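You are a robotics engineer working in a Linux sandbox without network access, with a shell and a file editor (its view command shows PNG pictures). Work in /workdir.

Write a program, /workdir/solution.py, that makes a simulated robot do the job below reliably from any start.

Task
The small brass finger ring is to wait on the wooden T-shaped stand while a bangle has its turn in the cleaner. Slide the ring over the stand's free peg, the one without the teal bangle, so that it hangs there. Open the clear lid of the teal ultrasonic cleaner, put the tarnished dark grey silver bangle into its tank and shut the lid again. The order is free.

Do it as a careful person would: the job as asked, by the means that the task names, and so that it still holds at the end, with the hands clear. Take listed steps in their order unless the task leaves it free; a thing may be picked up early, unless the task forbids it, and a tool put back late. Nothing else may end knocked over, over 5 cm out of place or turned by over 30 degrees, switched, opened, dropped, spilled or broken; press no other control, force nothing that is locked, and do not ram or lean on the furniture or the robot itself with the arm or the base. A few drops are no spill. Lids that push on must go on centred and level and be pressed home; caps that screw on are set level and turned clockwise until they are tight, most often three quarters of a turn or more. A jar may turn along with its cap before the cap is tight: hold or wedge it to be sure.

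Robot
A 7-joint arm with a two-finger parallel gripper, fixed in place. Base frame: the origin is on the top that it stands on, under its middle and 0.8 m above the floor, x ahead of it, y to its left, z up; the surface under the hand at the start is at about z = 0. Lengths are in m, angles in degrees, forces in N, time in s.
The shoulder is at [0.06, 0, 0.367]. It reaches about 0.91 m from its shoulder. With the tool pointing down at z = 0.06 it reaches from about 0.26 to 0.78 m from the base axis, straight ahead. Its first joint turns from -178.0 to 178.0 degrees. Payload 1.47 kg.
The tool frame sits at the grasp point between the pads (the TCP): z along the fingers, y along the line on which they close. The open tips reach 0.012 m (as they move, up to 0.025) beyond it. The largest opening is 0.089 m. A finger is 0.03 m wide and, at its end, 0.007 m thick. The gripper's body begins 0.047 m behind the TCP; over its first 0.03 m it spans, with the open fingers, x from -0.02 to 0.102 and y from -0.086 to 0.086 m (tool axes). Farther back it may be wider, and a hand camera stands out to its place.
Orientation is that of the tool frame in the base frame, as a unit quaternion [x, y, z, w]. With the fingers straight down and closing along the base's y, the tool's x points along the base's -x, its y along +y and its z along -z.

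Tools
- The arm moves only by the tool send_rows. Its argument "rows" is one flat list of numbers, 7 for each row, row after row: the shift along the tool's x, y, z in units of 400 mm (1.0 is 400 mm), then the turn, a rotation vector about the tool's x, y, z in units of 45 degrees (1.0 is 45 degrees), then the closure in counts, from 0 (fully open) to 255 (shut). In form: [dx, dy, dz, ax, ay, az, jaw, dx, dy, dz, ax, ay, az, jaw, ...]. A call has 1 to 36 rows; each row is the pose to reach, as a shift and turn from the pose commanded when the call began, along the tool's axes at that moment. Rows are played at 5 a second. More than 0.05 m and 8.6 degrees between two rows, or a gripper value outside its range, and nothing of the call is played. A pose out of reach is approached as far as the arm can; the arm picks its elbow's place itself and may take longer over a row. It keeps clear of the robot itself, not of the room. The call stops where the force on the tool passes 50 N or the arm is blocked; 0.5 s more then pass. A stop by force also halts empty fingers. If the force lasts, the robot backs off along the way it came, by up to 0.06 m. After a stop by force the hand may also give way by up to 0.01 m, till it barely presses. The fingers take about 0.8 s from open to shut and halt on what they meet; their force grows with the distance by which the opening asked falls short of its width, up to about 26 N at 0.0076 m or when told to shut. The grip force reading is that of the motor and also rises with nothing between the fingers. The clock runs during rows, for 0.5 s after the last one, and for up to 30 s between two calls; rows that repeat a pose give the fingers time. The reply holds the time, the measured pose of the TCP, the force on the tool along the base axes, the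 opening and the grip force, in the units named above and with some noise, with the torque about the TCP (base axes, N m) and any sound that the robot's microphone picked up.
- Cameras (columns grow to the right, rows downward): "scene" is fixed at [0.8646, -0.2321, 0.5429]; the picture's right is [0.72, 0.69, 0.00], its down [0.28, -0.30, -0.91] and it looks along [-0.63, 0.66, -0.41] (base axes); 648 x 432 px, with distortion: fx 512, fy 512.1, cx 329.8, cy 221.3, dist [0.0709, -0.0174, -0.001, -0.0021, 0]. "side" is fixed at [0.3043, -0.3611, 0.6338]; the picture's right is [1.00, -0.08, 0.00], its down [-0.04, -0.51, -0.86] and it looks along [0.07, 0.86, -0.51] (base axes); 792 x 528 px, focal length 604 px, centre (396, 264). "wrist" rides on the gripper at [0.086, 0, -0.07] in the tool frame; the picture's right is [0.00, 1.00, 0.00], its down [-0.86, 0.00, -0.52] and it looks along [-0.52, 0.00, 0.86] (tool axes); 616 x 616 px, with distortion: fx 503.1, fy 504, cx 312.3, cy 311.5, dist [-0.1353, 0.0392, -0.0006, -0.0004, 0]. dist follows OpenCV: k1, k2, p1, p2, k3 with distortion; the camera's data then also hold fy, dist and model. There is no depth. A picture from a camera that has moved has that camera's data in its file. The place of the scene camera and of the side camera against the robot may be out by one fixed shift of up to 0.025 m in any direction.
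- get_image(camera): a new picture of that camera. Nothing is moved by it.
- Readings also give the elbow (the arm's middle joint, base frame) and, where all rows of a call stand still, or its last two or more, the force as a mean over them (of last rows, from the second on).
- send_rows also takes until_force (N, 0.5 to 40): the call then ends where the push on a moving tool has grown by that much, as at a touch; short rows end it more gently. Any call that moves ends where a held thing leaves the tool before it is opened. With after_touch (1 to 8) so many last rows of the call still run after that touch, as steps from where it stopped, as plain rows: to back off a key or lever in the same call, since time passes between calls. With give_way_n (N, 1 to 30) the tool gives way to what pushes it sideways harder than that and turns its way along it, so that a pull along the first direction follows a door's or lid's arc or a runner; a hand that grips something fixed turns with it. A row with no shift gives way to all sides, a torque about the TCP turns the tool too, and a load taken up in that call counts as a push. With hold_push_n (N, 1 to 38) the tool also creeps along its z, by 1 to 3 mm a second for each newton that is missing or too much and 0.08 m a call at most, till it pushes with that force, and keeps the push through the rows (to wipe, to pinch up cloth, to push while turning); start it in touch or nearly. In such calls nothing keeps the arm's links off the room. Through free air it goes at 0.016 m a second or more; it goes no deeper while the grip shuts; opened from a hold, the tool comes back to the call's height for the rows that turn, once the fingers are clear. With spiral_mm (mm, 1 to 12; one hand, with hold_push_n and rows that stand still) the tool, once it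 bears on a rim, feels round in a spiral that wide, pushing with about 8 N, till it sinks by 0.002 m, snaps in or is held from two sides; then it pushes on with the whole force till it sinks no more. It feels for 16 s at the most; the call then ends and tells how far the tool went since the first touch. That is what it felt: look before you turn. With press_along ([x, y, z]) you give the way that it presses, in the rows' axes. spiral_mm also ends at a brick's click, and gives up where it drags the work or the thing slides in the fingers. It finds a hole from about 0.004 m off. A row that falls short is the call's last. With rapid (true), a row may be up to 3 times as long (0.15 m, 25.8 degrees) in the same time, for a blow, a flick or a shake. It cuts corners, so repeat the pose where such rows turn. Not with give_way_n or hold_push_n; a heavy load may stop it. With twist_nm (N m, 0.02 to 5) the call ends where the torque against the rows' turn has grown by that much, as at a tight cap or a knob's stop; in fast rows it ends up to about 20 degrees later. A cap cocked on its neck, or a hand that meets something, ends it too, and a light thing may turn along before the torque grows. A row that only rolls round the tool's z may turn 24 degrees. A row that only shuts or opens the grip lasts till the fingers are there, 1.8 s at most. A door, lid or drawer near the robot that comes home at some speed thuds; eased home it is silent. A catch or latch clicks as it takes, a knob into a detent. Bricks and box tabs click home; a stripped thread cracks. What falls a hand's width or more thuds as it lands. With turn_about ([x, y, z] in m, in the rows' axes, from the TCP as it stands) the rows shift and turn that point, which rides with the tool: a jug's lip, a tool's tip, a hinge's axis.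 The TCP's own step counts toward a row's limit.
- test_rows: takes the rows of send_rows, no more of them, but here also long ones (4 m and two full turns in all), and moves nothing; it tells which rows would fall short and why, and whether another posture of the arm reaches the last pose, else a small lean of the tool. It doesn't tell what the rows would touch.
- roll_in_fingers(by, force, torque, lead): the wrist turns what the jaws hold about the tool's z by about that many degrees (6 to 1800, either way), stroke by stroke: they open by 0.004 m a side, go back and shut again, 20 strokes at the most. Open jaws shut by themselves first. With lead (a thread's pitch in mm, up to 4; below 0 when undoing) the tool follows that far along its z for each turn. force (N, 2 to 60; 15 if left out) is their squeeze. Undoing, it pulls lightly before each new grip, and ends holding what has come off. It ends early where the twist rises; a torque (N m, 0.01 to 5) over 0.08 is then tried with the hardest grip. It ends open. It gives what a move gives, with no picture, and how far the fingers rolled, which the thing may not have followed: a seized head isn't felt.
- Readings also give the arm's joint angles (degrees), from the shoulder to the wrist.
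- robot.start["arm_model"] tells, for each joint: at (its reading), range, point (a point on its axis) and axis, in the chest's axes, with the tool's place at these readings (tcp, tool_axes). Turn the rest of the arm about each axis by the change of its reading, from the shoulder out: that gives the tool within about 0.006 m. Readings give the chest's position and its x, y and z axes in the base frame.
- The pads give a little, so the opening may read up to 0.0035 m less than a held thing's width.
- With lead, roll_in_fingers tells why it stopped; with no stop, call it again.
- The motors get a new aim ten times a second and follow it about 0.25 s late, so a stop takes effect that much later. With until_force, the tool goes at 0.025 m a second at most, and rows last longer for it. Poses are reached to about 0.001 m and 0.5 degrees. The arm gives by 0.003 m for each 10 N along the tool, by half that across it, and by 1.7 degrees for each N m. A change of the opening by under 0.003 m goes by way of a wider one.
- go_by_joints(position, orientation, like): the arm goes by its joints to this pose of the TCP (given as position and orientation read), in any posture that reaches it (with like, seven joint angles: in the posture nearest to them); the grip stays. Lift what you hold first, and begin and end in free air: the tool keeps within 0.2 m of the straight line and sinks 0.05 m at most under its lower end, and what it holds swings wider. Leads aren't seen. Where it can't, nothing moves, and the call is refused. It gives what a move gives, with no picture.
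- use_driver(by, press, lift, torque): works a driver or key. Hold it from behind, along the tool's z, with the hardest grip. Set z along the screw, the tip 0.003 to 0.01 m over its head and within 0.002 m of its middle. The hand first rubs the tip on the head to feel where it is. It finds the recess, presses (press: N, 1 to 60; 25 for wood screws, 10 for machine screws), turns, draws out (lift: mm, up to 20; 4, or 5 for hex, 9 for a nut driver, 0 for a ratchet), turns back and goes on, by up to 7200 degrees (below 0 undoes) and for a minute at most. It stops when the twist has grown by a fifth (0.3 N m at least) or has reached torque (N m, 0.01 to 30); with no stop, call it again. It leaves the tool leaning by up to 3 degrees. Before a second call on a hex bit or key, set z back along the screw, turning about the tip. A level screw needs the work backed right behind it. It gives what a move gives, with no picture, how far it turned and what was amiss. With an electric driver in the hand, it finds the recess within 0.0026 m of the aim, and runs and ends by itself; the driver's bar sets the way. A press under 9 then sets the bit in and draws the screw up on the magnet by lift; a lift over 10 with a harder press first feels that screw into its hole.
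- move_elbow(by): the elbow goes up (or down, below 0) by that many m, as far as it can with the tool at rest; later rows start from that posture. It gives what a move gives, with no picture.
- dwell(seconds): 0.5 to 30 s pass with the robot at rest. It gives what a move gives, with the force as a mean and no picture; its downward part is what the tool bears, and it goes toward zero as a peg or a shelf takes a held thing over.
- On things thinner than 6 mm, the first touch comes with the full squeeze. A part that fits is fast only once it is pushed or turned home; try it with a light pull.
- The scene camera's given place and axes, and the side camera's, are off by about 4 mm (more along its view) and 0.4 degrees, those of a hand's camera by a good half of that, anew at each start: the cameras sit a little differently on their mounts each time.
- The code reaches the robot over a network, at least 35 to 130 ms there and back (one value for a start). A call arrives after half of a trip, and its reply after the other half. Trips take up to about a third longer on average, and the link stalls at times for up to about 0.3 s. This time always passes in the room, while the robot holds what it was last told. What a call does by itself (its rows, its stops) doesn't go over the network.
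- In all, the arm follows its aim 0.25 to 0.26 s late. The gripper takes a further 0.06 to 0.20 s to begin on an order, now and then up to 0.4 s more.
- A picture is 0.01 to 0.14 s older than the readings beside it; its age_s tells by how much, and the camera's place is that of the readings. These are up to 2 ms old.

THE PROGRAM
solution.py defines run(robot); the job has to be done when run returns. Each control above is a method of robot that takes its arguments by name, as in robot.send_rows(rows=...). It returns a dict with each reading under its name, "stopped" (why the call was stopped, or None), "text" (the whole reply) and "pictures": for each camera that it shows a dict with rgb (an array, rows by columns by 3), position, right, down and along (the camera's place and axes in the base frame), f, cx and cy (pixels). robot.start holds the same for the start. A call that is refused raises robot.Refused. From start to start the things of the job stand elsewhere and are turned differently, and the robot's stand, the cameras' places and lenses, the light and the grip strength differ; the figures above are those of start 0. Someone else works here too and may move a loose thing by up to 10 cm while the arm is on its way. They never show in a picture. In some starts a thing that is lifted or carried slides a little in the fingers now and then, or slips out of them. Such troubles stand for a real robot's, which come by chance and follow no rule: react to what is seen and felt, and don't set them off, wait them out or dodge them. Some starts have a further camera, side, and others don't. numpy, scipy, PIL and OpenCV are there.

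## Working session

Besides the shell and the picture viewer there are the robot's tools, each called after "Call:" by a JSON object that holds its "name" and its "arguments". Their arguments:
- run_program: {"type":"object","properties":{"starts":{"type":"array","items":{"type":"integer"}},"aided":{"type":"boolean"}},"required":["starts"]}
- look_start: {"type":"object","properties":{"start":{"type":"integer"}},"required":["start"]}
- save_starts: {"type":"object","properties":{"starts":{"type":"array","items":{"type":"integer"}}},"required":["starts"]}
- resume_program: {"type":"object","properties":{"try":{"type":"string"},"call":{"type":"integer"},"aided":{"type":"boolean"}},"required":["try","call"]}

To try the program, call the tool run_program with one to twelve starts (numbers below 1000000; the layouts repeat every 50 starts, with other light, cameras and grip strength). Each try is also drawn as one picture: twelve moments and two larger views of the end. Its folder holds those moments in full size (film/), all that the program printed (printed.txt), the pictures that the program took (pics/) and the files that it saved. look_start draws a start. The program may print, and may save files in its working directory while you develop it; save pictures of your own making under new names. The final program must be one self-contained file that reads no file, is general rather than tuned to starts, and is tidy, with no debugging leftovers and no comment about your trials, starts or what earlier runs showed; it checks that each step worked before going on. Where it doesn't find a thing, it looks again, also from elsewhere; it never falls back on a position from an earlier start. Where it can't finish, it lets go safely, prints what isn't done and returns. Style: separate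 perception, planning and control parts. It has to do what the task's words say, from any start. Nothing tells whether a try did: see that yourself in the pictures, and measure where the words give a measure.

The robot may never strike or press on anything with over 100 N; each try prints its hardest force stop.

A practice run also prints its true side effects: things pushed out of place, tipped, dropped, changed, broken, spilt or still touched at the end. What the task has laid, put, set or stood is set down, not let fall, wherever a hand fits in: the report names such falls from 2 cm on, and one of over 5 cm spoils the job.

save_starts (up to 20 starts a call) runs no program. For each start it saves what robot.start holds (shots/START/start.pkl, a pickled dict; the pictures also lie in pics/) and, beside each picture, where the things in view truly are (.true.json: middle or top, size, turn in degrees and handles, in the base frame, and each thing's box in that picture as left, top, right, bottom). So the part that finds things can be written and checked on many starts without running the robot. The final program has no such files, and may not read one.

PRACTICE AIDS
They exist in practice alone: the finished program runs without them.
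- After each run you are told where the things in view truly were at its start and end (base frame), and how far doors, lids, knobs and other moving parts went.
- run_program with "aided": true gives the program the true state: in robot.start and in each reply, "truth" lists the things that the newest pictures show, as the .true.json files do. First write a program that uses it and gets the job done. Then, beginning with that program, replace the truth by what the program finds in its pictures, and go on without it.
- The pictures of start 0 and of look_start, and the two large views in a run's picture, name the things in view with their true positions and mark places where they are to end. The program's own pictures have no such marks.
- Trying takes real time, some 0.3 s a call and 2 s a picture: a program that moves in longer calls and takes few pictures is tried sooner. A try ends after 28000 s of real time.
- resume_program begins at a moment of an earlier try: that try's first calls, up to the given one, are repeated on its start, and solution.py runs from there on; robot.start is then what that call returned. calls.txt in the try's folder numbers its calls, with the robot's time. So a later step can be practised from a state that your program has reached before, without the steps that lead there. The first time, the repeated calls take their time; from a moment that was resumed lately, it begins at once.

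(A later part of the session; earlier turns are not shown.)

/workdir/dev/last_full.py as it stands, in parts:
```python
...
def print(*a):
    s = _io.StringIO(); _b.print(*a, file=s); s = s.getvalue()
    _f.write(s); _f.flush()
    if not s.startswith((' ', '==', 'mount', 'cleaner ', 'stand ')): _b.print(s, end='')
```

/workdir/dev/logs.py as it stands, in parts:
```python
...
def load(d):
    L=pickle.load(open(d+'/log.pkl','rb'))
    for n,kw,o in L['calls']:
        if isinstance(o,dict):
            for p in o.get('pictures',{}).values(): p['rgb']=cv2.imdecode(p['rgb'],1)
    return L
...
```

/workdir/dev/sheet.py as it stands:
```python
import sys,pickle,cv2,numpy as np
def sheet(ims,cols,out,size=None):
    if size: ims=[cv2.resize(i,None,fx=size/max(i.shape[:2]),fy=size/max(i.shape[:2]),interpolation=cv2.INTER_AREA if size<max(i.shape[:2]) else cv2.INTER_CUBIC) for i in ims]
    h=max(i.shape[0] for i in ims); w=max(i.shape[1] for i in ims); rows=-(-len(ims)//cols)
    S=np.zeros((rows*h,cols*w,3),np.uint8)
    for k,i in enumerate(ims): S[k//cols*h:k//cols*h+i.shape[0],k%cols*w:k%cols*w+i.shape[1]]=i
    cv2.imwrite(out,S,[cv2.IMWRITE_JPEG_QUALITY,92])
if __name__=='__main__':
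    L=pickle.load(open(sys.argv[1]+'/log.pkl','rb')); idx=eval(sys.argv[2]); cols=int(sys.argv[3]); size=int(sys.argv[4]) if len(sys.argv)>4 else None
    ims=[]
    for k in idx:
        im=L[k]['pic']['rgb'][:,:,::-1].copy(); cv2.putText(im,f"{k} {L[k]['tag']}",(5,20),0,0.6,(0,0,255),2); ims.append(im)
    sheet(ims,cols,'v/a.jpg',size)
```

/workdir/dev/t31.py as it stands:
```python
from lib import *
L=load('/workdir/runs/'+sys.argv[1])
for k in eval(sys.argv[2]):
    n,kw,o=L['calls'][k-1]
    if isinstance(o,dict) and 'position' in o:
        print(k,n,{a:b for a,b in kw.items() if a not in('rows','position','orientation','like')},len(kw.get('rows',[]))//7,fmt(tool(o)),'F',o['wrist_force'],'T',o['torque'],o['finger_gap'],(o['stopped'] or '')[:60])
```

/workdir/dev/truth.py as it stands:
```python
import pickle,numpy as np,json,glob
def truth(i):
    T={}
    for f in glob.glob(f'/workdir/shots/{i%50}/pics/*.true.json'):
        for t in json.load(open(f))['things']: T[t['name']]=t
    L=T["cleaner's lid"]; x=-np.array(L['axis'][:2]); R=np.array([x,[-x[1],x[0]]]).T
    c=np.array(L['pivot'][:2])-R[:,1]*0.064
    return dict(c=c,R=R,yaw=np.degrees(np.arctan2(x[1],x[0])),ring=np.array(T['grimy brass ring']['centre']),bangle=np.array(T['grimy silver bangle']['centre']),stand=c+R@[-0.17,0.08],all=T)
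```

View /workdir/runs/037_start8/film.png

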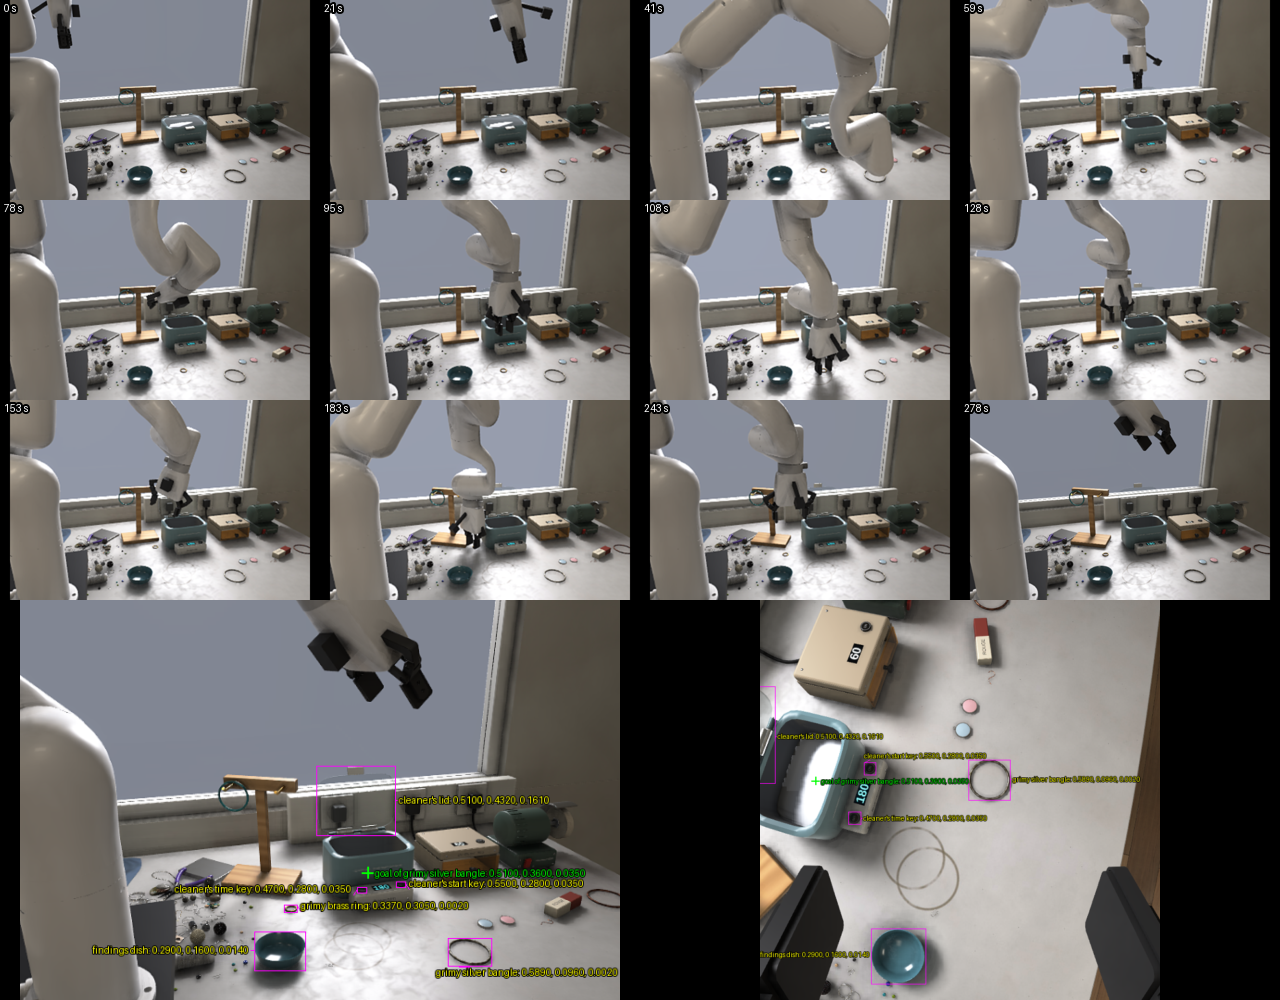

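```bash
cd /workdir/dev && python t31.py 037_start8 "range(104,134)"; cat ../src/1_models.py
```

```text
104 send_rows {} 3 [376.8 345.2  25. ] [ 179.89    0.03 -149.98] F [0.6, -0.1, 1.1] T [-0.03, -0.05, 0.0] 0.024 
105 send_rows {} 6 [376.8 344.5  59.3] [ 179.86   -0.08 -149.98] F [0.3, -0.1, 0.0] T [0.01, 0.03, 0.0] 0.024 
106 send_rows {} 5 [327.  299.3  59.6] [-179.83    0.19 -149.98] F [0.6, 0.1, 0.0] T [-0.02, -0.02, -0.01] 0.024 
107 send_rows {'until_force': 3} 11 [327.5 299.4  25.1] [-179.83    0.19 -149.98] F [-1.2, 0.1, 1.4] T [-0.02, 0.04, 0.02] 0.024 stopped in row 11: the force on the tool changed by as much 
108 send_rows {} 3 [327.5 299.4  25.1] [-179.83    0.19 -149.98] F [-0.1, -0.2, 0.1] T [-0.04, -0.01, -0.02] 0.0325 
109 send_rows {} 8 [327.4 298.5  60.3] [ 179.78    0.06 -149.98] F [-0.8, 0.8, -0.7] T [0.02, 0.01, 0.0] 0.0325 
110 send_rows {} 6 [327.5 299.5 165.1] [ 179.78    0.06 -149.98] F [-0.6, -0.4, 0.1] T [0.01, -0.02, -0.01] 0.0325 
111 send_rows {} 3 [327.6 299.6 165. ] [ 179.78    0.06 -149.98] F [-0.4, 0.8, -0.1] T [0.01, 0.01, -0.01] 0.0888 
112 go_by_joints {} 0 [366.4 279.1 202.3] [-179.89  -31.23  137.34] F [0.3, -0.6, -0.1] T [0.03, -0.03, -0.03] 0.0888 
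113 dwell {'seconds': 0.5} 0 [366.3 279.3 202.5] [-179.98  -31.11  137.52] F [0.6, -0.1, 0.5] T [0.01, 0.0, -0.03] 0.0888 
115 go_by_joints {} 0 [359.7 262.6 195.7] [-160.78  -16.15   88.99] F [-0.1, -0.1, 0.3] T [0.01, 0.03, 0.0] 0.0888 
116 go_by_joints {} 0 [353.9 247.7 190.6] [-161.6     1.95   46.85] F [-0.5, 0.1, -0.4] T [-0.01, 0.05, 0.0] 0.0888 
117 go_by_joints {} 0 [349.6 235.9 188.7] [-171.88    9.63    2.07] F [0.1, 0.5, -0.4] T [0.04, 0.05, 0.03] 0.0888 
118 go_by_joints {} 0 [345.  227.7 188.3] [-179.81    7.35  -43.04] F [0.7, 0.1, 0.0] T [-0.01, 0.01, -0.02] 0.0888 
119 go_by_joints {} 0 [340.  221.9 188.1] [179.77   3.9  -87.09] F [0.6, -0.1, -0.5] T [-0.02, 0.02, 0.01] 0.0888 
120 dwell {'seconds': 0.5} 0 [340.1 222.  188.1] [179.78   3.9  -87.01] F [0.1, -0.7, -0.6] T [-0.02, -0.02, 0.01] 0.0888 
122 go_by_joints {} 0 [336.4 305.3 164.6] [179.92   0.08 -90.  ] F [-0.3, 0.0, -0.1] T [0.0, -0.04, -0.03] 0.0888 
123 send_rows {} 3 [335.6 305.4 164.3] [-180.      0.    -90.08] F [1.0, -0.2, -0.8] T [-0.02, 0.01, 0.03] 0.0323 
124 send_rows {'until_force': 5} 23 [336.7 306.1 138.2] [180.     0.32 -90.16] F [-0.2, -0.5, 2.0] T [0.14, 0.03, -0.02] 0.0323 stopped in row 10: the force on the tool changed by as much 
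125 send_rows {} 8 [335.4 304.7 163.2] [179.92  -0.41 -90.  ] F [0.2, 0.3, 0.0] T [-0.04, 0.05, -0.01] 0.0323 
126 send_rows {} 3 [335.5 304.7 163.1] [179.92  -0.41 -90.  ] F [0.2, 0.3, -0.2] T [-0.01, -0.01, 0.0] 0.0889 
127 go_by_joints {} 0 [313.1 277.5 159.1] [173.29  11.67 -54.8 ] F [0.0, 0.4, -0.9] T [0.01, 0.01, 0.01] 0.0889 
128 go_by_joints {} 0 [291.  274.4 166.5] [-168.53   24.69  -15.22] F [0.9, -0.1, 0.6] T [-0.03, -0.02, 0.0] 0.0889 
129 go_by_joints {} 0 [284.9 287.9 187. ] [-139.22    9.89   22.17] F [0.0, -0.5, -0.1] T [0.0, 0.02, -0.01] 0.0889 
130 go_by_joints {} 0 [303.7 305.3 219.1] [-129.78  -29.75   40.04] F [-0.4, 0.1, 0.2] T [0.01, -0.02, 0.02] 0.0889 
131 go_by_joints {} 0 [347.3 310.2 260.9] [-175.09  -70.24   85.55] F [0.2, 0.2, 1.0] T [0.0, 0.0, 0.01] 0.0889 
132 dwell {'seconds': 0.5} 0 [347.2 310.5 261.1] [-174.94  -70.28   85.34] F [0.7, -0.5, -0.6] T [0.01, -0.02, 0.02] 0.0889 


# -------------------------------------------------------------------------------- models

class Solid:
    """Convex parts, given by their corners, that stand out from their ground in a tone."""

    def __init__(self, tone, *parts):
        self.tone, self.parts = tone, parts

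    def outline(self, camera):
        """Points of the silhouette seen from a camera pose, and points just outside them."""
        to_camera = inverse(camera)
        hulls = []
        for part in self.parts:
            flat = pinhole(apply(to_camera, part)).astype(np.float32)
            order = cv2.convexHull(flat, returnPoints=False)[:, 0]
            hulls.append((part[order], flat[order]))
        points, beyond = [np.zeros((0, 3))], [np.zeros((0, 3))]
        for hull, flat in hulls:
            marks = np.r_[0, np.cumsum(np.linalg.norm(np.roll(flat, -1, 0) - flat, axis=1))]
            spots = np.arange(0.004, min(marks[-1], 6), 0.008)
            side = np.searchsorted(marks, spots) - 1
            along = (np.roll(hull, -1, 0) - hull)[side]
            edge = hull[side] + along * ((spots - marks[side]) / np.diff(marks)[side])[:, None]
            outside = edge + 1e-4 * unit(np.cross(along, edge - camera[:3, 3]))
            for _, other in hulls:
                if other is not flat:
                    free = ~in_polygon(pinhole(apply(to_camera, outside)), other)
                    edge, outside = edge[free], outside[free]
            points.append(edge)
            beyond.append(outside)
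        return np.vstack(points), np.vstack(beyond)


class Hoop:
    """A ring of round wire about the z axis, with its yellowness and ruddiness."""

    tone = 'tint'

    def __init__(self, name, radius, wire, colour, colour_slack):
        self.name, self.radius, self.wire = name, radius, wire
        self.colour, self.colour_slack = colour, colour_slack
        self.width = 2 * (radius + wire)

    def outline(self, camera):
        """Points of the wire's inner and outer silhouette, and points just outside them."""
        spokes = circle(48)
        core = spokes * self.radius
        across = unit(np.cross(np.cross([0, 0, 1], spokes), core - camera[:3, 3]))
        core, across = np.r_[core, core], np.r_[across, -across]
        return core + across * self.wire, core + across * (self.wire + 1e-4)


def rod(start, end, radius):
    """Corners of a rod that lies across the x axis."""
    start, end = np.array(start), np.array(end)
    rim = radius * circle(12)[:, :2] @ [[1, 0, 0], np.cross(unit(end - start), [1, 0, 0])]
    return np.r_[start + rim, end + rim]


def tank_edge(margin):
    """The edge of the tank's opening, widened by a margin."""
    spokes = circle(64)
    return np.sign(spokes) * abs(spokes) ** 0.417 * [0.074 + margin, 0.051 + margin, 0] + [0, 0, RIM]


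RING = Hoop('ring', 0.010, 0.002, (0.12, 0.07), (0.085, 0.08))
BANGLE = Hoop('bangle', 0.032, 0.002, (0.015, 0.002), (0.045, 0.03))

TANK_FLOOR, RIM = 0.035, 0.092
RIM_SPOT = np.array([0.0775, -0.022, RIM])  # on the flat top of a side wall
HINGE = shift(0, 0.064, 0.095)
LID_OPEN = 98
TAB = Solid('light', corners([-0.018, 0.018, -0.076, -0.059, 0.0935, 0.097]))
CLEANER = [Solid('red', tank_edge(0)), Solid('dark', corners([-0.018, 0.018, -0.089, -0.071, 0.0345, 0.0345]))]
CLEANER_PATTERN = [('teal', RIM, [(tank_edge(0.005), 1), (tank_edge(-0.008), -0.5), (tank_edge(-0.02), -0.5)])]


def cleaner_distance(points):
    """Signed distance from the cleaner's hollow body, its panel, its hinges and the wall behind it."""
    body = box_distance(points, [-0.087, 0.087, -0.063, 0.063, -1, RIM], 0.028)
    tank = box_distance(points, [-0.072, 0.072, -0.049, 0.049, TANK_FLOOR, 1], 0.03)
    panel, hinges = [-0.054, 0.054, -0.099, -0.06, 0, 0.038], [-0.052, 0.052, 0.055, 0.07, 0.08, 0.1]
    wall = [-2, 2, 0.215, 2, 0, 2]
    return np.minimum(np.maximum(body, -tank), boxes_distance(points, [panel, hinges, wall]))


def lid_distance(points):
    """Signed distance from the shut lid and its tab."""
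    return np.minimum(box_distance(points, [-0.087, 0.087, -0.063, 0.063, RIM, 0.098], 0.028),
                      box_distance(points, [-0.018, 0.018, -0.076, -0.059, 0.093, 0.098]))


PEG_X = 0.052
PEG = np.array([[0, 0.014, 0.212], [0, -0.0292, 0.212], [0, -0.0375, 0.218]])  # root, bend, tip
STAND_BOXES = [[-0.0745, 0.0745, -0.042, 0.042, 0, 0.015], [-0.0095, 0.0095, 0.016, 0.031, 0.015, 0.2],
               [-0.0745, 0.0745, 0.014, 0.033, 0.2, 0.2235]]
STAND_PARTS = [*map(corners, STAND_BOXES[1:]),
               *[rod(PEG[k] + [x, 0, 0], PEG[k + 1] + [x, 0, 0], 0.003) for x in (-PEG_X, PEG_X) for k in (0, 1)]]
STAND_LOOKS = [Solid('warm', corners(foot), *STAND_PARTS)  # with the sides of the foot lit, and with them in shade
               for foot in (STAND_BOXES[0], STAND_BOXES[0][:4] + [0.0145, 0.015])]
STAND_PATTERN = [('wood', 0.015, [(lattice([-0.07, 0.07, -0.038, 0.038, 0, 0], 0.008), 0.5),
                                  (lattice([-0.08, 0.08, -0.05, -0.05, 0, 0], 0.004), -0.25),
                                  (lattice([-0.083, -0.083, -0.04, 0.04, 0, 0], 0.004), -0.125),
                                  (lattice([0.083, 0.083, -0.04, 0.04, 0, 0], 0.004), -0.125)]),
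                 ('wood', 0.2235, [(lattice([-0.07, 0.07, 0.018, 0.029, 0, 0], 0.004), 0.5),
                                   (lattice([-0.08, 0.08, 0.044, 0.044, 0, 0], 0.004), -0.25)])]


def stand_distance(points, free_peg):
    """Signed distance from the stand with a bangle on each peg that is not known to be free."""
    pegs = [[x - half, x + half, -0.041, 0.014, bottom, 0.226] for x in (-PEG_X, PEG_X)
            for half, bottom in [(0.013, 0.193) if x == free_peg else (0.036, 0.15)]]
    return boxes_distance(points, STAND_BOXES + pegs)


WIDE_OPEN = 0.0889


def fingertip(gap):
    """How far the fingertips reach beyond the TCP at an opening."""
    return np.sqrt(0.055 ** 2 - ((gap - 0.018) / 2) ** 2) - 0.0299


def fingers(gap):
    """Pads, plates and ribs of both fingers in the tool frame."""
    parts = []
    for half, inner, outer, end, rounding in ((0.0148, 0.0002, 0.003, 0.00095, 0.003),
                                              (0.01615, 0.002, 0.0071, 0.00025, 0.0035),
                                              (0.008, 0.004, 0.0134, 0.0126, 0.001)):
        arc = circle(16)[:4, :2] * rounding + [half - rounding, -end - rounding]
        profile = np.r_[arc, [[half, -0.039]]]
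        plate = np.array([(side * x, y + gap / 2, z + fingertip(gap))
                          for x, z in profile for side in (-1, 1) for y in (inner, outer)])
        parts += [plate, plate * [1, -1, 1]]
    return Solid('dark', *parts)


def hand_boxes(gap):
    """Boxes in the tool frame round the fingers, their linkage, the body, the camera and the wrist."""
    y, z = gap / 2, fingertip(gap)
    half = [[-0.0162, 0.0162, y, y + 0.0071, z - 0.039, z],
            [-0.009, 0.009, y, y + 0.0134, z - 0.045, z - 0.0126],
            [-0.019, 0.019, y, y + 0.02, z - 0.052, z - 0.038],
            [-0.019, 0.019, y, y + 0.035, z - 0.066, z - 0.05],
            [-0.02, 0.02, 0, max(y + 0.042, 0.052), -0.09, z - 0.064]]
    mirrored = [[x0, x1, -y1, -y0, z0, z1] for x0, x1, y0, y1, z0, z1 in half]
    body = [[-0.032, 0.032, -0.05, 0.05, -0.135, -0.08], [-0.052, -0.02, -0.022, 0.022, -0.12, -0.077],
            [-0.012, 0.012, -0.056, 0.056, -0.165, -0.135], [0.03, 0.102, -0.018, 0.018, -0.14, -0.05]]
    wrist = [[-x, x, -y, y, -0.29, -0.11] for x, y in ((0.04, 0.018), (0.031, 0.031), (0.018, 0.04))]
    return half + mirrored + body + wrist


@functools.lru_cache(maxsize=32)
def hand_points(gap):
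    """Points all over the hand in the tool frame, closest together on the fingers."""
    boxes = hand_boxes(gap)
    points = np.vstack([lattice(box, 0.005 if box[5] > -0.02 else 0.015) for box in boxes])
    return points[boxes_distance(points, boxes) > -0.002]
```

```bash
cd /workdir/dev && python t31.py 037_start8 "range(66,106)"; cat logs.py; ls ../runs/037_start8/film ../runs/037_start8/pics; python - <<'E'
from lib import *
L=load('/workdir/runs/037_start8')
print([(i+1) for i,(n,kw,o) in enumerate(L['calls']) if n=='get_image'])
E
```

```text
66 send_rows {} 3 [432.6 336.3 104.7] [179.76   0.08 -89.92] F [0.0, 0.0, 0.1] T [-0.01, -0.03, 0.01] 0.0237 
67 send_rows {} 5 [432.1 337.2 132. ] [179.76   0.08 -89.92] F [-0.1, 0.4, -0.2] T [-0.03, -0.03, -0.02] 0.0237 
68 send_rows {} 3 [433.1 336.9 140.3] [179.76   0.08 -89.92] F [0.0, 0.5, -0.8] T [0.03, 0.0, 0.02] 0.0237 
69 send_rows {} 4 [395.9 345.5 140.4] [179.76   0.08 -89.92] F [-0.3, 0.3, -0.1] T [0.01, -0.01, 0.01] 0.0237 
70 send_rows {} 3 [395.9 345.5 140.4] [179.76   0.08 -89.92] F [-0.8, -0.6, 0.2] T [0.0, -0.03, 0.0] 0.0317 
71 send_rows {} 3 [395.7 345.9 164.6] [179.76   0.08 -89.92] F [-0.1, -0.9, 0.5] T [0.0, -0.03, -0.06] 0.0317 
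72 send_rows {} 3 [395.7 345.9 164.4] [179.76   0.08 -89.92] F [-1.2, -0.4, 0.4] T [0.01, 0.0, 0.01] 0.0889 
73 go_by_joints {} 0 [362.2 313.2 162.9] [174.39  13.68 -54.27] F [-0.7, -0.4, -0.2] T [-0.06, 0.02, -0.07] 0.0889 
74 go_by_joints {} 0 [331.3 303.2 173.2] [-165.08   25.53  -13.25] F [-0.1, 0.2, -0.1] T [0.01, 0.01, 0.0] 0.0889 
75 go_by_joints {} 0 [314.8 307.  194.6] [-137.08    7.94   22.72] F [0.2, -0.2, -0.4] T [0.01, 0.02, -0.02] 0.0889 
76 go_by_joints {} 0 [320.4 314.3 225.3] [-129.37  -31.61   40.15] F [-0.2, 0.2, 0.8] T [0.0, -0.04, -0.01] 0.0889 
77 go_by_joints {} 0 [346.9 310.1 261. ] [-175.71  -70.09   86.  ] F [0.1, -0.2, 1.0] T [0.0, 0.0, 0.02] 0.0889 
78 dwell {'seconds': 0.5} 0 [346.7 310.3 260.7] [-175.35  -69.95   85.75] F [-0.1, 0.4, 0.3] T [-0.02, 0.05, 0.0] 0.0889 
80 go_by_joints {} 0 [363.5 326.8 233.2] [178.64 -53.28 116.18] F [-0.5, 0.4, 0.2] T [0.0, -0.01, 0.01] 0.0889 
81 go_by_joints {} 0 [424.7 318.2 200. ] [-179.97  -31.03  135.97] F [0.1, 0.2, 0.1] T [-0.02, 0.0, 0.03] 0.0889 
82 dwell {'seconds': 0.5} 0 [424.4 318.3 200.3] [179.94 -31.06 135.88] F [0.1, -0.2, -0.5] T [0.0, 0.01, 0.04] 0.0889 
84 go_by_joints {} 0 [415.8 303.4 193.9] [-161.43  -15.92   87.63] F [-0.2, 0.1, -0.5] T [0.02, 0.02, 0.0] 0.0889 
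85 go_by_joints {} 0 [408.5 290.7 189.3] [-161.89    1.57   45.27] F [0.1, -0.3, -0.7] T [-0.02, 0.03, 0.0] 0.0889 
86 go_by_joints {} 0 [402.7 280.1 187.3] [-172.09    9.48    1.  ] F [-1.3, -0.7, -0.1] T [-0.02, 0.01, 0.0] 0.0889 
87 go_by_joints {} 0 [395.8 273.1 187.3] [-179.56    7.47  -44.11] F [0.2, -1.0, 0.0] T [0.0, -0.02, -0.01] 0.0889 
88 go_by_joints {} 0 [388.5 268.7 188.4] [179.82   3.81 -87.98] F [0.3, -0.1, -0.3] T [0.01, 0.02, -0.02] 0.0889 
89 dwell {'seconds': 0.5} 0 [388.5 268.7 188.3] [179.83   3.81 -87.9 ] F [-0.2, -0.1, -0.3] T [0.0, 0.01, 0.0] 0.0889 
91 go_by_joints {} 0 [387.6 281.7 181.3] [-178.47    0.97  -28.12] F [0.6, -0.4, -0.3] T [-0.01, 0.02, 0.01] 0.0889 
92 go_by_joints {} 0 [385.4 295.4 173.3] [-179.5     0.1    31.47] F [0.1, 0.9, 0.2] T [-0.01, -0.01, 0.02] 0.0889 
93 go_by_joints {} 0 [381.8 310.8 168. ] [-179.99    0.65   91.21] F [0.4, 0.2, -0.1] T [-0.05, -0.03, 0.02] 0.0889 
94 go_by_joints {} 0 [379.5 327.5 164.9] [-179.45    0.15  150.68] F [0.2, -0.9, 0.0] T [-0.01, -0.01, 0.01] 0.0889 
95 go_by_joints {} 0 [375.6 345.7 164.8] [ 179.53    0.01 -149.98] F [1.0, -1.5, 0.8] T [0.08, 0.12, -0.03] 0.0889 
96 send_rows {} 3 [376.  346.1 164.3] [ 179.78    0.06 -149.98] F [0.0, -0.7, -0.6] T [-0.01, 0.0, 0.01] 0.0323 
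97 send_rows {'until_force': 5} 23 [376.2 345.8  74.8] [ 179.86   -0.08 -149.98] F [-1.2, -0.2, -0.7] T [0.02, 0.01, -0.01] 0.0323 
98 dwell {'seconds': 0.5} 0 [376.2 345.6  75.1] [ 179.78    0.06 -149.98] F [0.2, -0.4, -0.3] T [-0.01, 0.0, -0.01] 0.0323 
100 send_rows {'until_force': 5} 11 [376.9 344.7  34.9] [ 179.86   -0.08 -149.98] F [0.1, -0.8, 0.0] T [-0.02, 0.02, 0.0] 0.0323 
101 dwell {'seconds': 0.5} 0 [377.  344.8  35. ] [ 179.78    0.06 -149.98] F [-0.8, -0.1, -0.3] T [0.01, 0.04, 0.02] 0.0323 
103 send_rows {'until_force': 3} 8 [376.6 345.2  24.7] [ 179.86   -0.08 -149.98] F [0.3, 0.1, 0.0] T [-0.02, -0.01, 0.01] 0.0323 stopped in row 8: the force on the tool changed by as much a
104 send_rows {} 3 [376.8 345.2  25. ] [ 179.89    0.03 -149.98] F [0.6, -0.1, 1.1] T [-0.03, -0.05, 0.0] 0.024 
105 send_rows {} 6 [376.8 344.5  59.3] [ 179.86   -0.08 -149.98] F [0.3, -0.1, 0.0] T [0.01, 0.03, 0.0] 0.024 
import pickle,cv2,numpy as np,glob,sys
sys.path.insert(0,'/workdir/dev')
from sheet import sheet
from truth import truth
def load(d):
    L=pickle.load(open(d+'/log.pkl','rb'))
    for n,kw,o in L['calls']:
        if isinstance(o,dict):
            for p in o.get('pictures',{}).values(): p['rgb']=cv2.imdecode(p['rgb'],1)
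    return L
def pics(L):
    last=L['start']; out=[]
    for k,(n,kw,o) in enumerate(L['calls']):
        if not isinstance(o,dict): continue
        if n=='get_image': out.append((k+1,o['pictures'][kw['camera']],last))
        elif 'position' in o: last=o
    return out
if __name__=='__main__':
    ims=[]
    for d in sorted(glob.glob('/workdir/runs/'+sys.argv[1])):
        P=pics(load(d))
        for i in (range(len(P)) if sys.argv[2]=='all' else eval(sys.argv[2])):
            im=P[i][1]['rgb'][:,:,::-1].copy(); cv2.putText(im,f"{d.split('start')[-1]}:{i} c{P[i][0]}",(5,25),0,0.8,(0,0,255),2); ims.append(im)
    sheet(ims,int(sys.argv[3]),'/workdir/v/a.jpg',int(sys.argv[4]))
../runs/037_start8/film:
00_0s.png
01_21s.png
02_41s.png
03_59s.png
04_78s.png
05_95s.png
06_108s.png
07_128s.png
08_153s.png
09_183s.png
10_243s.png
11_278s.png

../runs/037_start8/pics:
000_scene.json
000_scene.png
000_side.json
000_side.png
000_wrist.json
000_wrist.png
004_wrist.json
004_wrist.png
008_wrist.json
008_wrist.png
012_wrist.json
012_wrist.png
018_wrist.json
018_wrist.png
050_wrist.json
050_wrist.png
055_wrist.json
055_wrist.png
063_wrist.json
063_wrist.png
070_wrist.json
070_wrist.png
073_wrist.json
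073_wrist.png
100_wrist.json
100_wrist.png
105_wrist.json
105_wrist.png
113_wrist.json
113_wrist.png
124_wrist.json
124_wrist.png
128_wrist.json
128_wrist.png
142_wrist.json
142_wrist.png
150_wrist.json
150_wrist.png
163_wrist.json
163_wrist.png
169_wrist.json
169_wrist.png
172_wrist.json
172_wrist.png
[4, 7, 10, 15, 39, 43, 49, 54, 57, 79, 83, 90, 99, 102, 114, 121, 133, 138, 141]
```

```bash
cd /workdir && python dev/logs.py 037_start8 "range(9,19)" 4 400; cat runs/037_start8/calls.txt | sed -n 88,102p
```

```text
88 158.6 s go_by_joints
89 159.7 s dwell
90 159.7 s get_image
91 164.8 s go_by_joints
92 166.7 s go_by_joints
93 168.5 s go_by_joints
94 170.4 s go_by_joints
95 172.2 s go_by_joints
96 174.0 s send_rows
97 179.2 s send_rows
98 180.2 s dwell
99 180.3 s get_image
100 183.3 s send_rows
101 184.3 s dwell
102 184.4 s get_image
```

View /workdir/v/a.jpg

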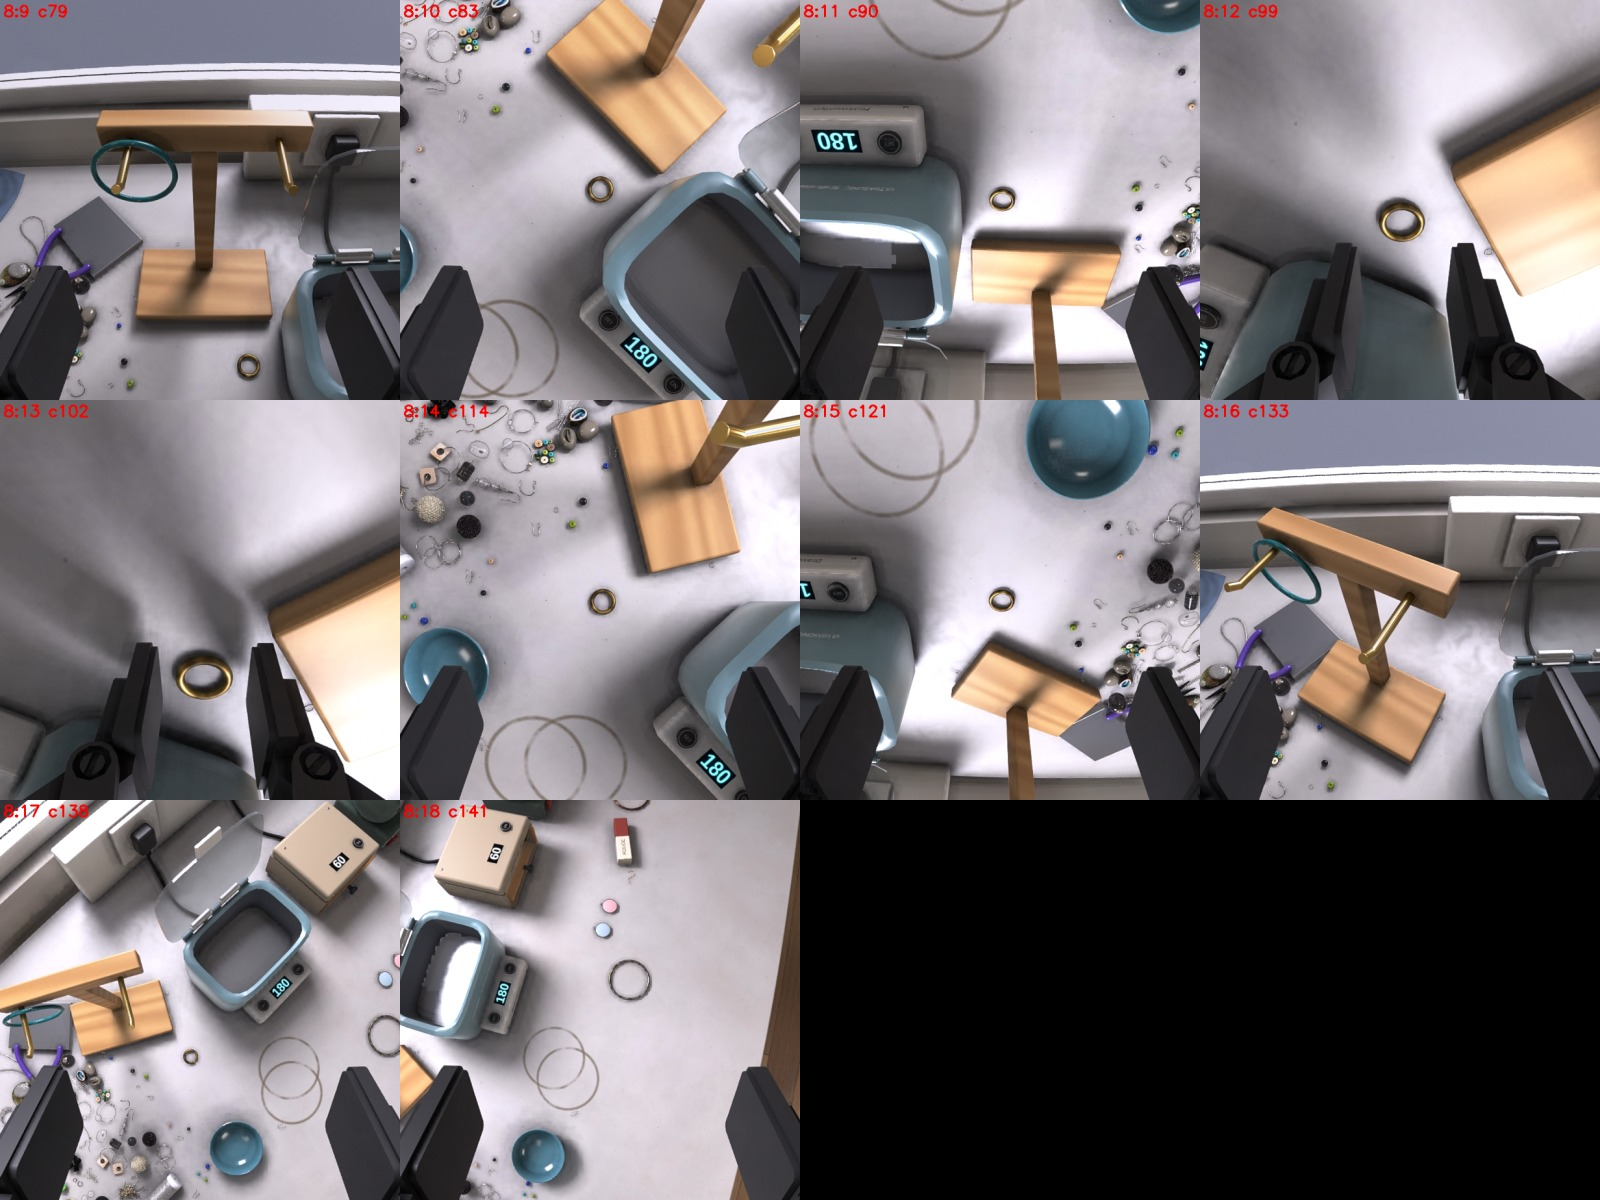

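```bash
cd /workdir && for s in 11 13 14; do echo "=== $s"; sed -n '/let go/,$p' runs/037_start$s/dev.txt | grep -v "trim\|      low" | cut -c1-150 | head -48; done
```

```text
=== 11
let go at [-112.9   17.8  227.3] [175.3  70.  -93.8]
check_hold: the ring slipped out of the fingers
== hang_ring
    travel [447.  310.5 261.2] [-175.6  -70.1   86.1] [  15.   11.    1.  136.   91.   65. -142.] legs 4
  stand [439.7 441.2   1.7] [0.2 1.5 0.3] support 0.89 459
    teal 1.00 0.00
    travel [490.9 322.8 175.2] [-180.   -49.1   88.5] [  22.   22.    3.  125.   83.   42. -134.] legs 1
    ring [0.4993 0.4069 0.002 ] strength 0.48 support 0.82 96 [0.129 0.065] mismatch 0.13
    ring [0.4989 0.4021 0.018 ] strength 0.40 support 0.88 96 [0.127 0.064] mismatch 0.11
    travel [558.4 342.8 197.6] [-180.     3.9  -47.5] [33. 34. -0. 91.  5. 55. 78.] legs 6
    ring [0.4994 0.4069 0.002 ] strength 0.48 support 0.83 96 [0.129 0.065] mismatch 0.13
    ring [0.4989 0.4021 0.018 ] strength 0.40 support 0.88 96 [0.127 0.064] mismatch 0.11
    reach None cost inf
    reach None cost inf
    reach ('[487.1 398.9  42.7] [-141.9   17.6  -57.9]', array([-0.007, -0.037,  0.   ])) cost 9.22
    travel [421.3 310.8 167.4] [-141.9   17.6  -57.9] [ 48.  11.  -5. 137. 140.  12. -30.] legs 4
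    drag touch [ 0.   0.2 -0.7]
    travel [510.6 336.4 213.3] [-180.   -31.1  130.2] [  23.   31.    3.   97.   32.   64. -121.] legs 4
    travel [488.2 280.8 197.6] [-180.     3.9  -94.8] [ 33.  16.  -1. 120.   5.  42. 123.] legs 5
    ring [0.4984 0.3973 0.002 ] strength 0.44 support 0.72 96 [0.123 0.067] mismatch 0.05
    ring [0.4972 0.3855 0.018 ] strength 0.41 support 0.89 96 [0.128 0.067] mismatch 0.10
    loose ring [610.3 278.6  39.6] [-87.6 -33.7  30.4] support 0.42 192 mismatch 2.30
    reach None cost inf
    reach None cost inf
    reach None cost inf
hang_ring: the ring lies where the hand cannot get at it
    travel [447.1 310.6 261.2] [-175.7  -70.1   86.2] [  15.   11.    1.  136.   91.   65. -142.] legs 5
  stand [439.8 442.1   1.9] [0.3 1.5 0.3] support 0.88 458
    teal 1.00 0.00
    hanging [ 50.7 -28.5 206.9] [91.4  0.  -1.5] support 0.25 96
    travel [447.1 310.9 261.1] [-175.7  -70.2   86.2] [  15.   11.    1.  136.   91.   65. -143.] legs 1
  stand [439.8 442.1   1.8] [0.3 1.5 0.3] support 0.88 458
    teal 1.00 0.00
    travel [490.1 304.8 177.2] [-180.   -49.1   87.2] [  21.   20.    2.  127.   83.   43. -134.] legs 1
    ring [0.4972 0.3981 0.002 ] strength 0.24 support 0.60 96 [0.116 0.078] mismatch 0.11
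    ring [0.4969 0.3936 0.0182] strength 0.14 support 0.54 96 [0.11  0.078] mismatch 0.15
    travel [556.6 338.5 181.6] [-180.     3.9  -47.7] [33. 35. -0. 93.  5. 53. 78.] legs 6
    ring [0.4972 0.3981 0.002 ] strength 0.25 support 0.60 96 [0.116 0.078] mismatch 0.11
    ring [0.4969 0.3936 0.0182] strength 0.14 support 0.54 96 [0.11  0.078] mismatch 0.15
    reach None cost inf
    reach None cost inf
    reach None cost inf
    reach None cost inf
hang_ring: the ring lies where the hand cannot get at it
    travel [447.1 310.9 261.1] [-175.7  -70.2   86.2] [  15.   11.    1.  136.   91.   65. -143.] legs 6
  stand [439.7 441.7   1.7] [0.2 1.5 0.2] support 0.89 461
    teal 1.00 0.00
    hanging [ 50.9 -27.4 206.8] [93.   0.2 -7.2] support 0.27 96
=== 13
let go at [-172.5   45.1  104.4] [175.8  70.  -93.8]
check_hold: the ring slipped out of the fingers
== hang_ring
    travel [347.3 310.7 261.2] [-175.9  -70.2   86.5] [  22.   -4.   -0.  154.   98.   63. -147.] legs 3
  stand [340.3 440.9   1.7] [0.1 1.3 0.2] support 0.93 461
    teal 0.97 0.01
    travel [356.2 347.1 172.7] [-179.9  -49.1  102.8] [  33.   12.    1.  140.   84.   45. -141.] legs 1
    ring [0.3351 0.4363 0.002 ] strength 0.72 support 0.71 96 [0.153 0.087] mismatch 0.44
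    ring [0.3369 0.4314 0.0198] strength 0.68 support 0.86 96 [0.143 0.08 ] mismatch 0.30
    travel [443.8 365.6 266.7] [180.    3.9 -32.8] [ 42.  16.  -0. 107.   4.  58.  73.] legs 5
    ring [0.3351 0.4362 0.002 ] strength 0.71 support 0.72 96 [0.153 0.087] mismatch 0.44
    ring [0.3369 0.4314 0.0198] strength 0.68 support 0.86 96 [0.143 0.08 ] mismatch 0.30
    ring [0.3266 0.4366 0.002 ] strength 0.42 support 0.70 96 [0.138 0.087] mismatch 0.30
    ring [0.3374 0.4304 0.0198] strength 0.37 support 0.61 96 [0.134 0.084] mismatch 0.25
    reach (255, -50, 0.0325, 0.024, False) cost 24.78
    reach ('[336.  422.   45.8] [ 162.4   46.6 -129.3]', array([ 0.021, -0.032,  0.   ])) cost 12.64
    travel [292.6 267.  185.2] [ 162.4   46.6 -129.3] [ 41. -13.   1. 166. 123.  29.  47.] legs 3
    drag touch [ 0.1 -0.8 -0.1]
    travel [332.8 370.1 294. ] [-180.   -31.1   53.2] [ 53. -15.   0. 152.  -1.  12.   1.] legs 3
    ring [0.2744 0.4812 0.002 ] strength 0.34 support 0.11 96 [ 0.019 -0.094] mismatch 2.37
    ring [0.3558 0.4003 0.002 ] strength 0.32 support 0.90 96 [0.121 0.069] mismatch 0.02
    ring [0.2792 0.4812 0.0212] strength 0.35 support 0.18 96 [ 0.012 -0.076] mismatch 2.22
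    ring [0.3561 0.4003 0.0193] strength 0.29 support 0.92 96 [0.117 0.067] mismatch 0.05
    ring [0.445  0.428  0.0172] strength 0.14 support 0.22 96 [0.053 0.025] mismatch 0.97
    ring [0.4448 0.4885 0.0174] strength 0.12 support 0.18 96 [0.06  0.032] mismatch 0.86
    ring [0.4448 0.4978 0.0174] strength 0.12 support 0.20 96 [0.074 0.047] mismatch 0.61
    travel [370.3 322.  200.6] [180.    3.9 -81.6] [ 45.   5.  -0. 134.   5.  38. 123.] legs 4
    ring [0.2738 0.4864 0.002 ] strength 0.31 support 0.21 96 [ 0.025 -0.046] mismatch 1.83
    ring [0.3558 0.4003 0.002 ] strength 0.30 support 0.90 96 [0.121 0.069] mismatch 0.02
    ring [0.2792 0.4812 0.0212] strength 0.35 support 0.18 96 [ 0.012 -0.076] mismatch 2.22
    ring [0.3561 0.4003 0.0193] strength 0.29 support 0.92 96 [0.117 0.067] mismatch 0.05
    ring [0.445  0.428  0.0172] strength 0.14 support 0.22 96 [0.053 0.025] mismatch 0.97
    ring [0.4448 0.4885 0.0174] strength 0.12 support 0.18 96 [0.06  0.032] mismatch 0.86
    ring [0.4448 0.4978 0.0174] strength 0.12 support 0.20 96 [0.074 0.047] mismatch 0.61
    ring [0.3526 0.4112 0.002 ] strength 0.67 support 0.47 96 [0.15  0.086] mismatch 0.40
    ring [0.3551 0.4002 0.0193] strength 0.59 support 0.57 96 [0.13  0.073] mismatch 0.12
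    reach (255, -50, 0.0325, 0.024, False) cost 17.59
    reach ('[355.3 394.1  46.4] [-165.5   34.1  -70.5]', array([ 0.007, -0.037,  0.   ])) cost 3.73
    travel [346.7 302.1 170.1] [-165.5   34.1  -70.5] [ 42.   2.   0. 150.  91.  24.  33.] legs 2
    drag touch [1.1 0.2 2. ]
    travel [364.4 324.2 213.5] [-180.   -31.1   95. ] [  41.   -1.   -0.  144.   57.   30. -103.] legs 3
    ring [0.3551 0.402  0.002 ] strength 0.38 support 0.89 96 [0.136 0.077] mismatch 0.20
    ring [0.3558 0.4    0.0193] strength 0.32 support 0.93 96 [0.126 0.072] mismatch 0.08
    travel [370.  321.7 200.6] [180.    3.9 -81.6] [ 45.   5.  -0. 134.   5.  38. 123.] legs 5
    ring [0.3551 0.402  0.002 ] strength 0.37 support 0.89 96 [0.136 0.077] mismatch 0.20
    ring [0.3558 0.4    0.0193] strength 0.32 support 0.93 96 [0.126 0.072] mismatch 0.08
    ring [0.353  0.4108 0.002 ] strength 0.65 support 0.50 96 [0.148 0.082] mismatch 0.36
    ring [0.3554 0.3997 0.0193] strength 0.41 support 0.67 96 [0.127 0.069] mismatch 0.08
=== 14
let go at [-138.8   40.9  114.8] [174.7  70.2 -94.7]
check_hold: the ring slipped out of the fingers
== hang_ring
    travel [447.4 311.  261. ] [-175.1  -70.2   85.7] [  15.   11.    1.  136.   91.   65. -142.] legs 4
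  stand [438.8 442.2   1.4] [0.2 1.7 0.4] support 0.87 454
    teal 0.99 0.00
    travel [449.1 412.2 273.6] [179.9 -31.   46.9] [ 47.   7.   0. 131.   0.  10.  -0.] legs 3
    ring [0.472  0.4317 0.002 ] strength 0.38 support 0.78 96 [0.137 0.076] mismatch 0.21
    ring [0.472  0.432  0.0184] strength 0.37 support 0.77 96 [0.135 0.076] mismatch 0.19
    travel [472.5 349.4 196.9] [180.    4.  -88.6] [ 40.  21.  -1. 113.   5.  44. 124.] legs 5
    ring [0.472  0.4317 0.002 ] strength 0.38 support 0.79 96 [0.137 0.076] mismatch 0.21
    ring [0.472  0.432  0.0184] strength 0.37 support 0.77 96 [0.135 0.076] mismatch 0.19
    ring [0.4727 0.4405 0.002 ] strength 0.63 support 0.48 96 [0.134 0.065] mismatch 0.18
    ring [0.5576 0.277  0.0937] strength 0.27 support 0.15 87 [-0.011 -0.044] mismatch 2.10
    ring [0.4725 0.4278 0.0183] strength 0.63 support 0.42 96 [0.119 0.073] mismatch 0.04
    loose ring [472.2 432.   14.7] [-4.9  4.5 -0.3] support 0.67 192 mismatch 0.18
    reach None cost inf
    reach None cost inf
    reach None cost inf
    reach None cost inf
    reach None cost inf
    reach None cost inf
    reach None cost inf
    reach None cost inf
    reach None cost inf
hang_ring: the ring lies where the hand cannot get at it
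    travel [447.3 311.4 260.8] [-175.1  -70.1   85.8] [  15.   11.    1.  136.   91.   65. -142.] legs 6
  stand [439.2 442.5   1.6] [0.3 1.7 0.2] support 0.86 458
    teal 1.00 0.00
    hanging [ 51.5  13.4 207. ] [97.9 -0.   0.5] support 0.24 96
    travel [447.3 311.3 260.9] [-175.   -70.2   85.5] [  15.   11.    1.  136.   91.   65. -142.] legs 1
  stand [438.9 442.5   1.2] [0.2 1.7 0.4] support 0.87 458
    teal 1.00 0.00
    travel [449.3 405.9 288.3] [179.9 -31.   46.4] [ 46.   5.   0. 131.   0.  13.  -0.] legs 4
    ring [0.4726 0.4318 0.002 ] strength 0.39 support 0.79 96 [0.135 0.078] mismatch 0.21
    ring [0.4726 0.4319 0.0182] strength 0.37 support 0.77 96 [0.135 0.077] mismatch 0.19
    travel [473.  349.3 196.7] [180.    4.  -88.6] [ 40.  21.  -1. 113.   5.  44. 124.] legs 5
    ring [0.4726 0.4318 0.002 ] strength 0.38 support 0.79 96 [0.135 0.078] mismatch 0.21
    ring [0.4726 0.4319 0.0182] strength 0.37 support 0.77 96 [0.135 0.077] mismatch 0.19
    ring [0.4725 0.4409 0.002 ] strength 0.61 support 0.47 96 [0.132 0.064] mismatch 0.16
    ring [0.5577 0.2797 0.0937] strength 0.27 support 0.14 96 [-0.013 -0.038] mismatch 2.07
    ring [0.4724 0.4282 0.0182] strength 0.64 support 0.44 96 [0.121 0.073] mismatch 0.04
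    loose ring [472.7 431.9  16.3] [0.2 0.7 0. ] support 0.68 192 mismatch 0.19
    reach None cost inf
    reach ('[478.4 419.5  41.2] [ 141.9   17.6 -174.6]', array([-0.007, -0.037,  0.   ])) cost 13.15
    travel [448.2 312.4 167.4] [ 141.9   17.6 -174.6] [ 34.  14.   1. 135.  97.  25. 113.] legs 4
    drag touch [0.5 0.4 1.6]
    travel [441.4 369.4 289.9] [179.9 -31.   44.3] [ 44.  -1.  -0. 138.   0.  12.  -0.] legs 2
```

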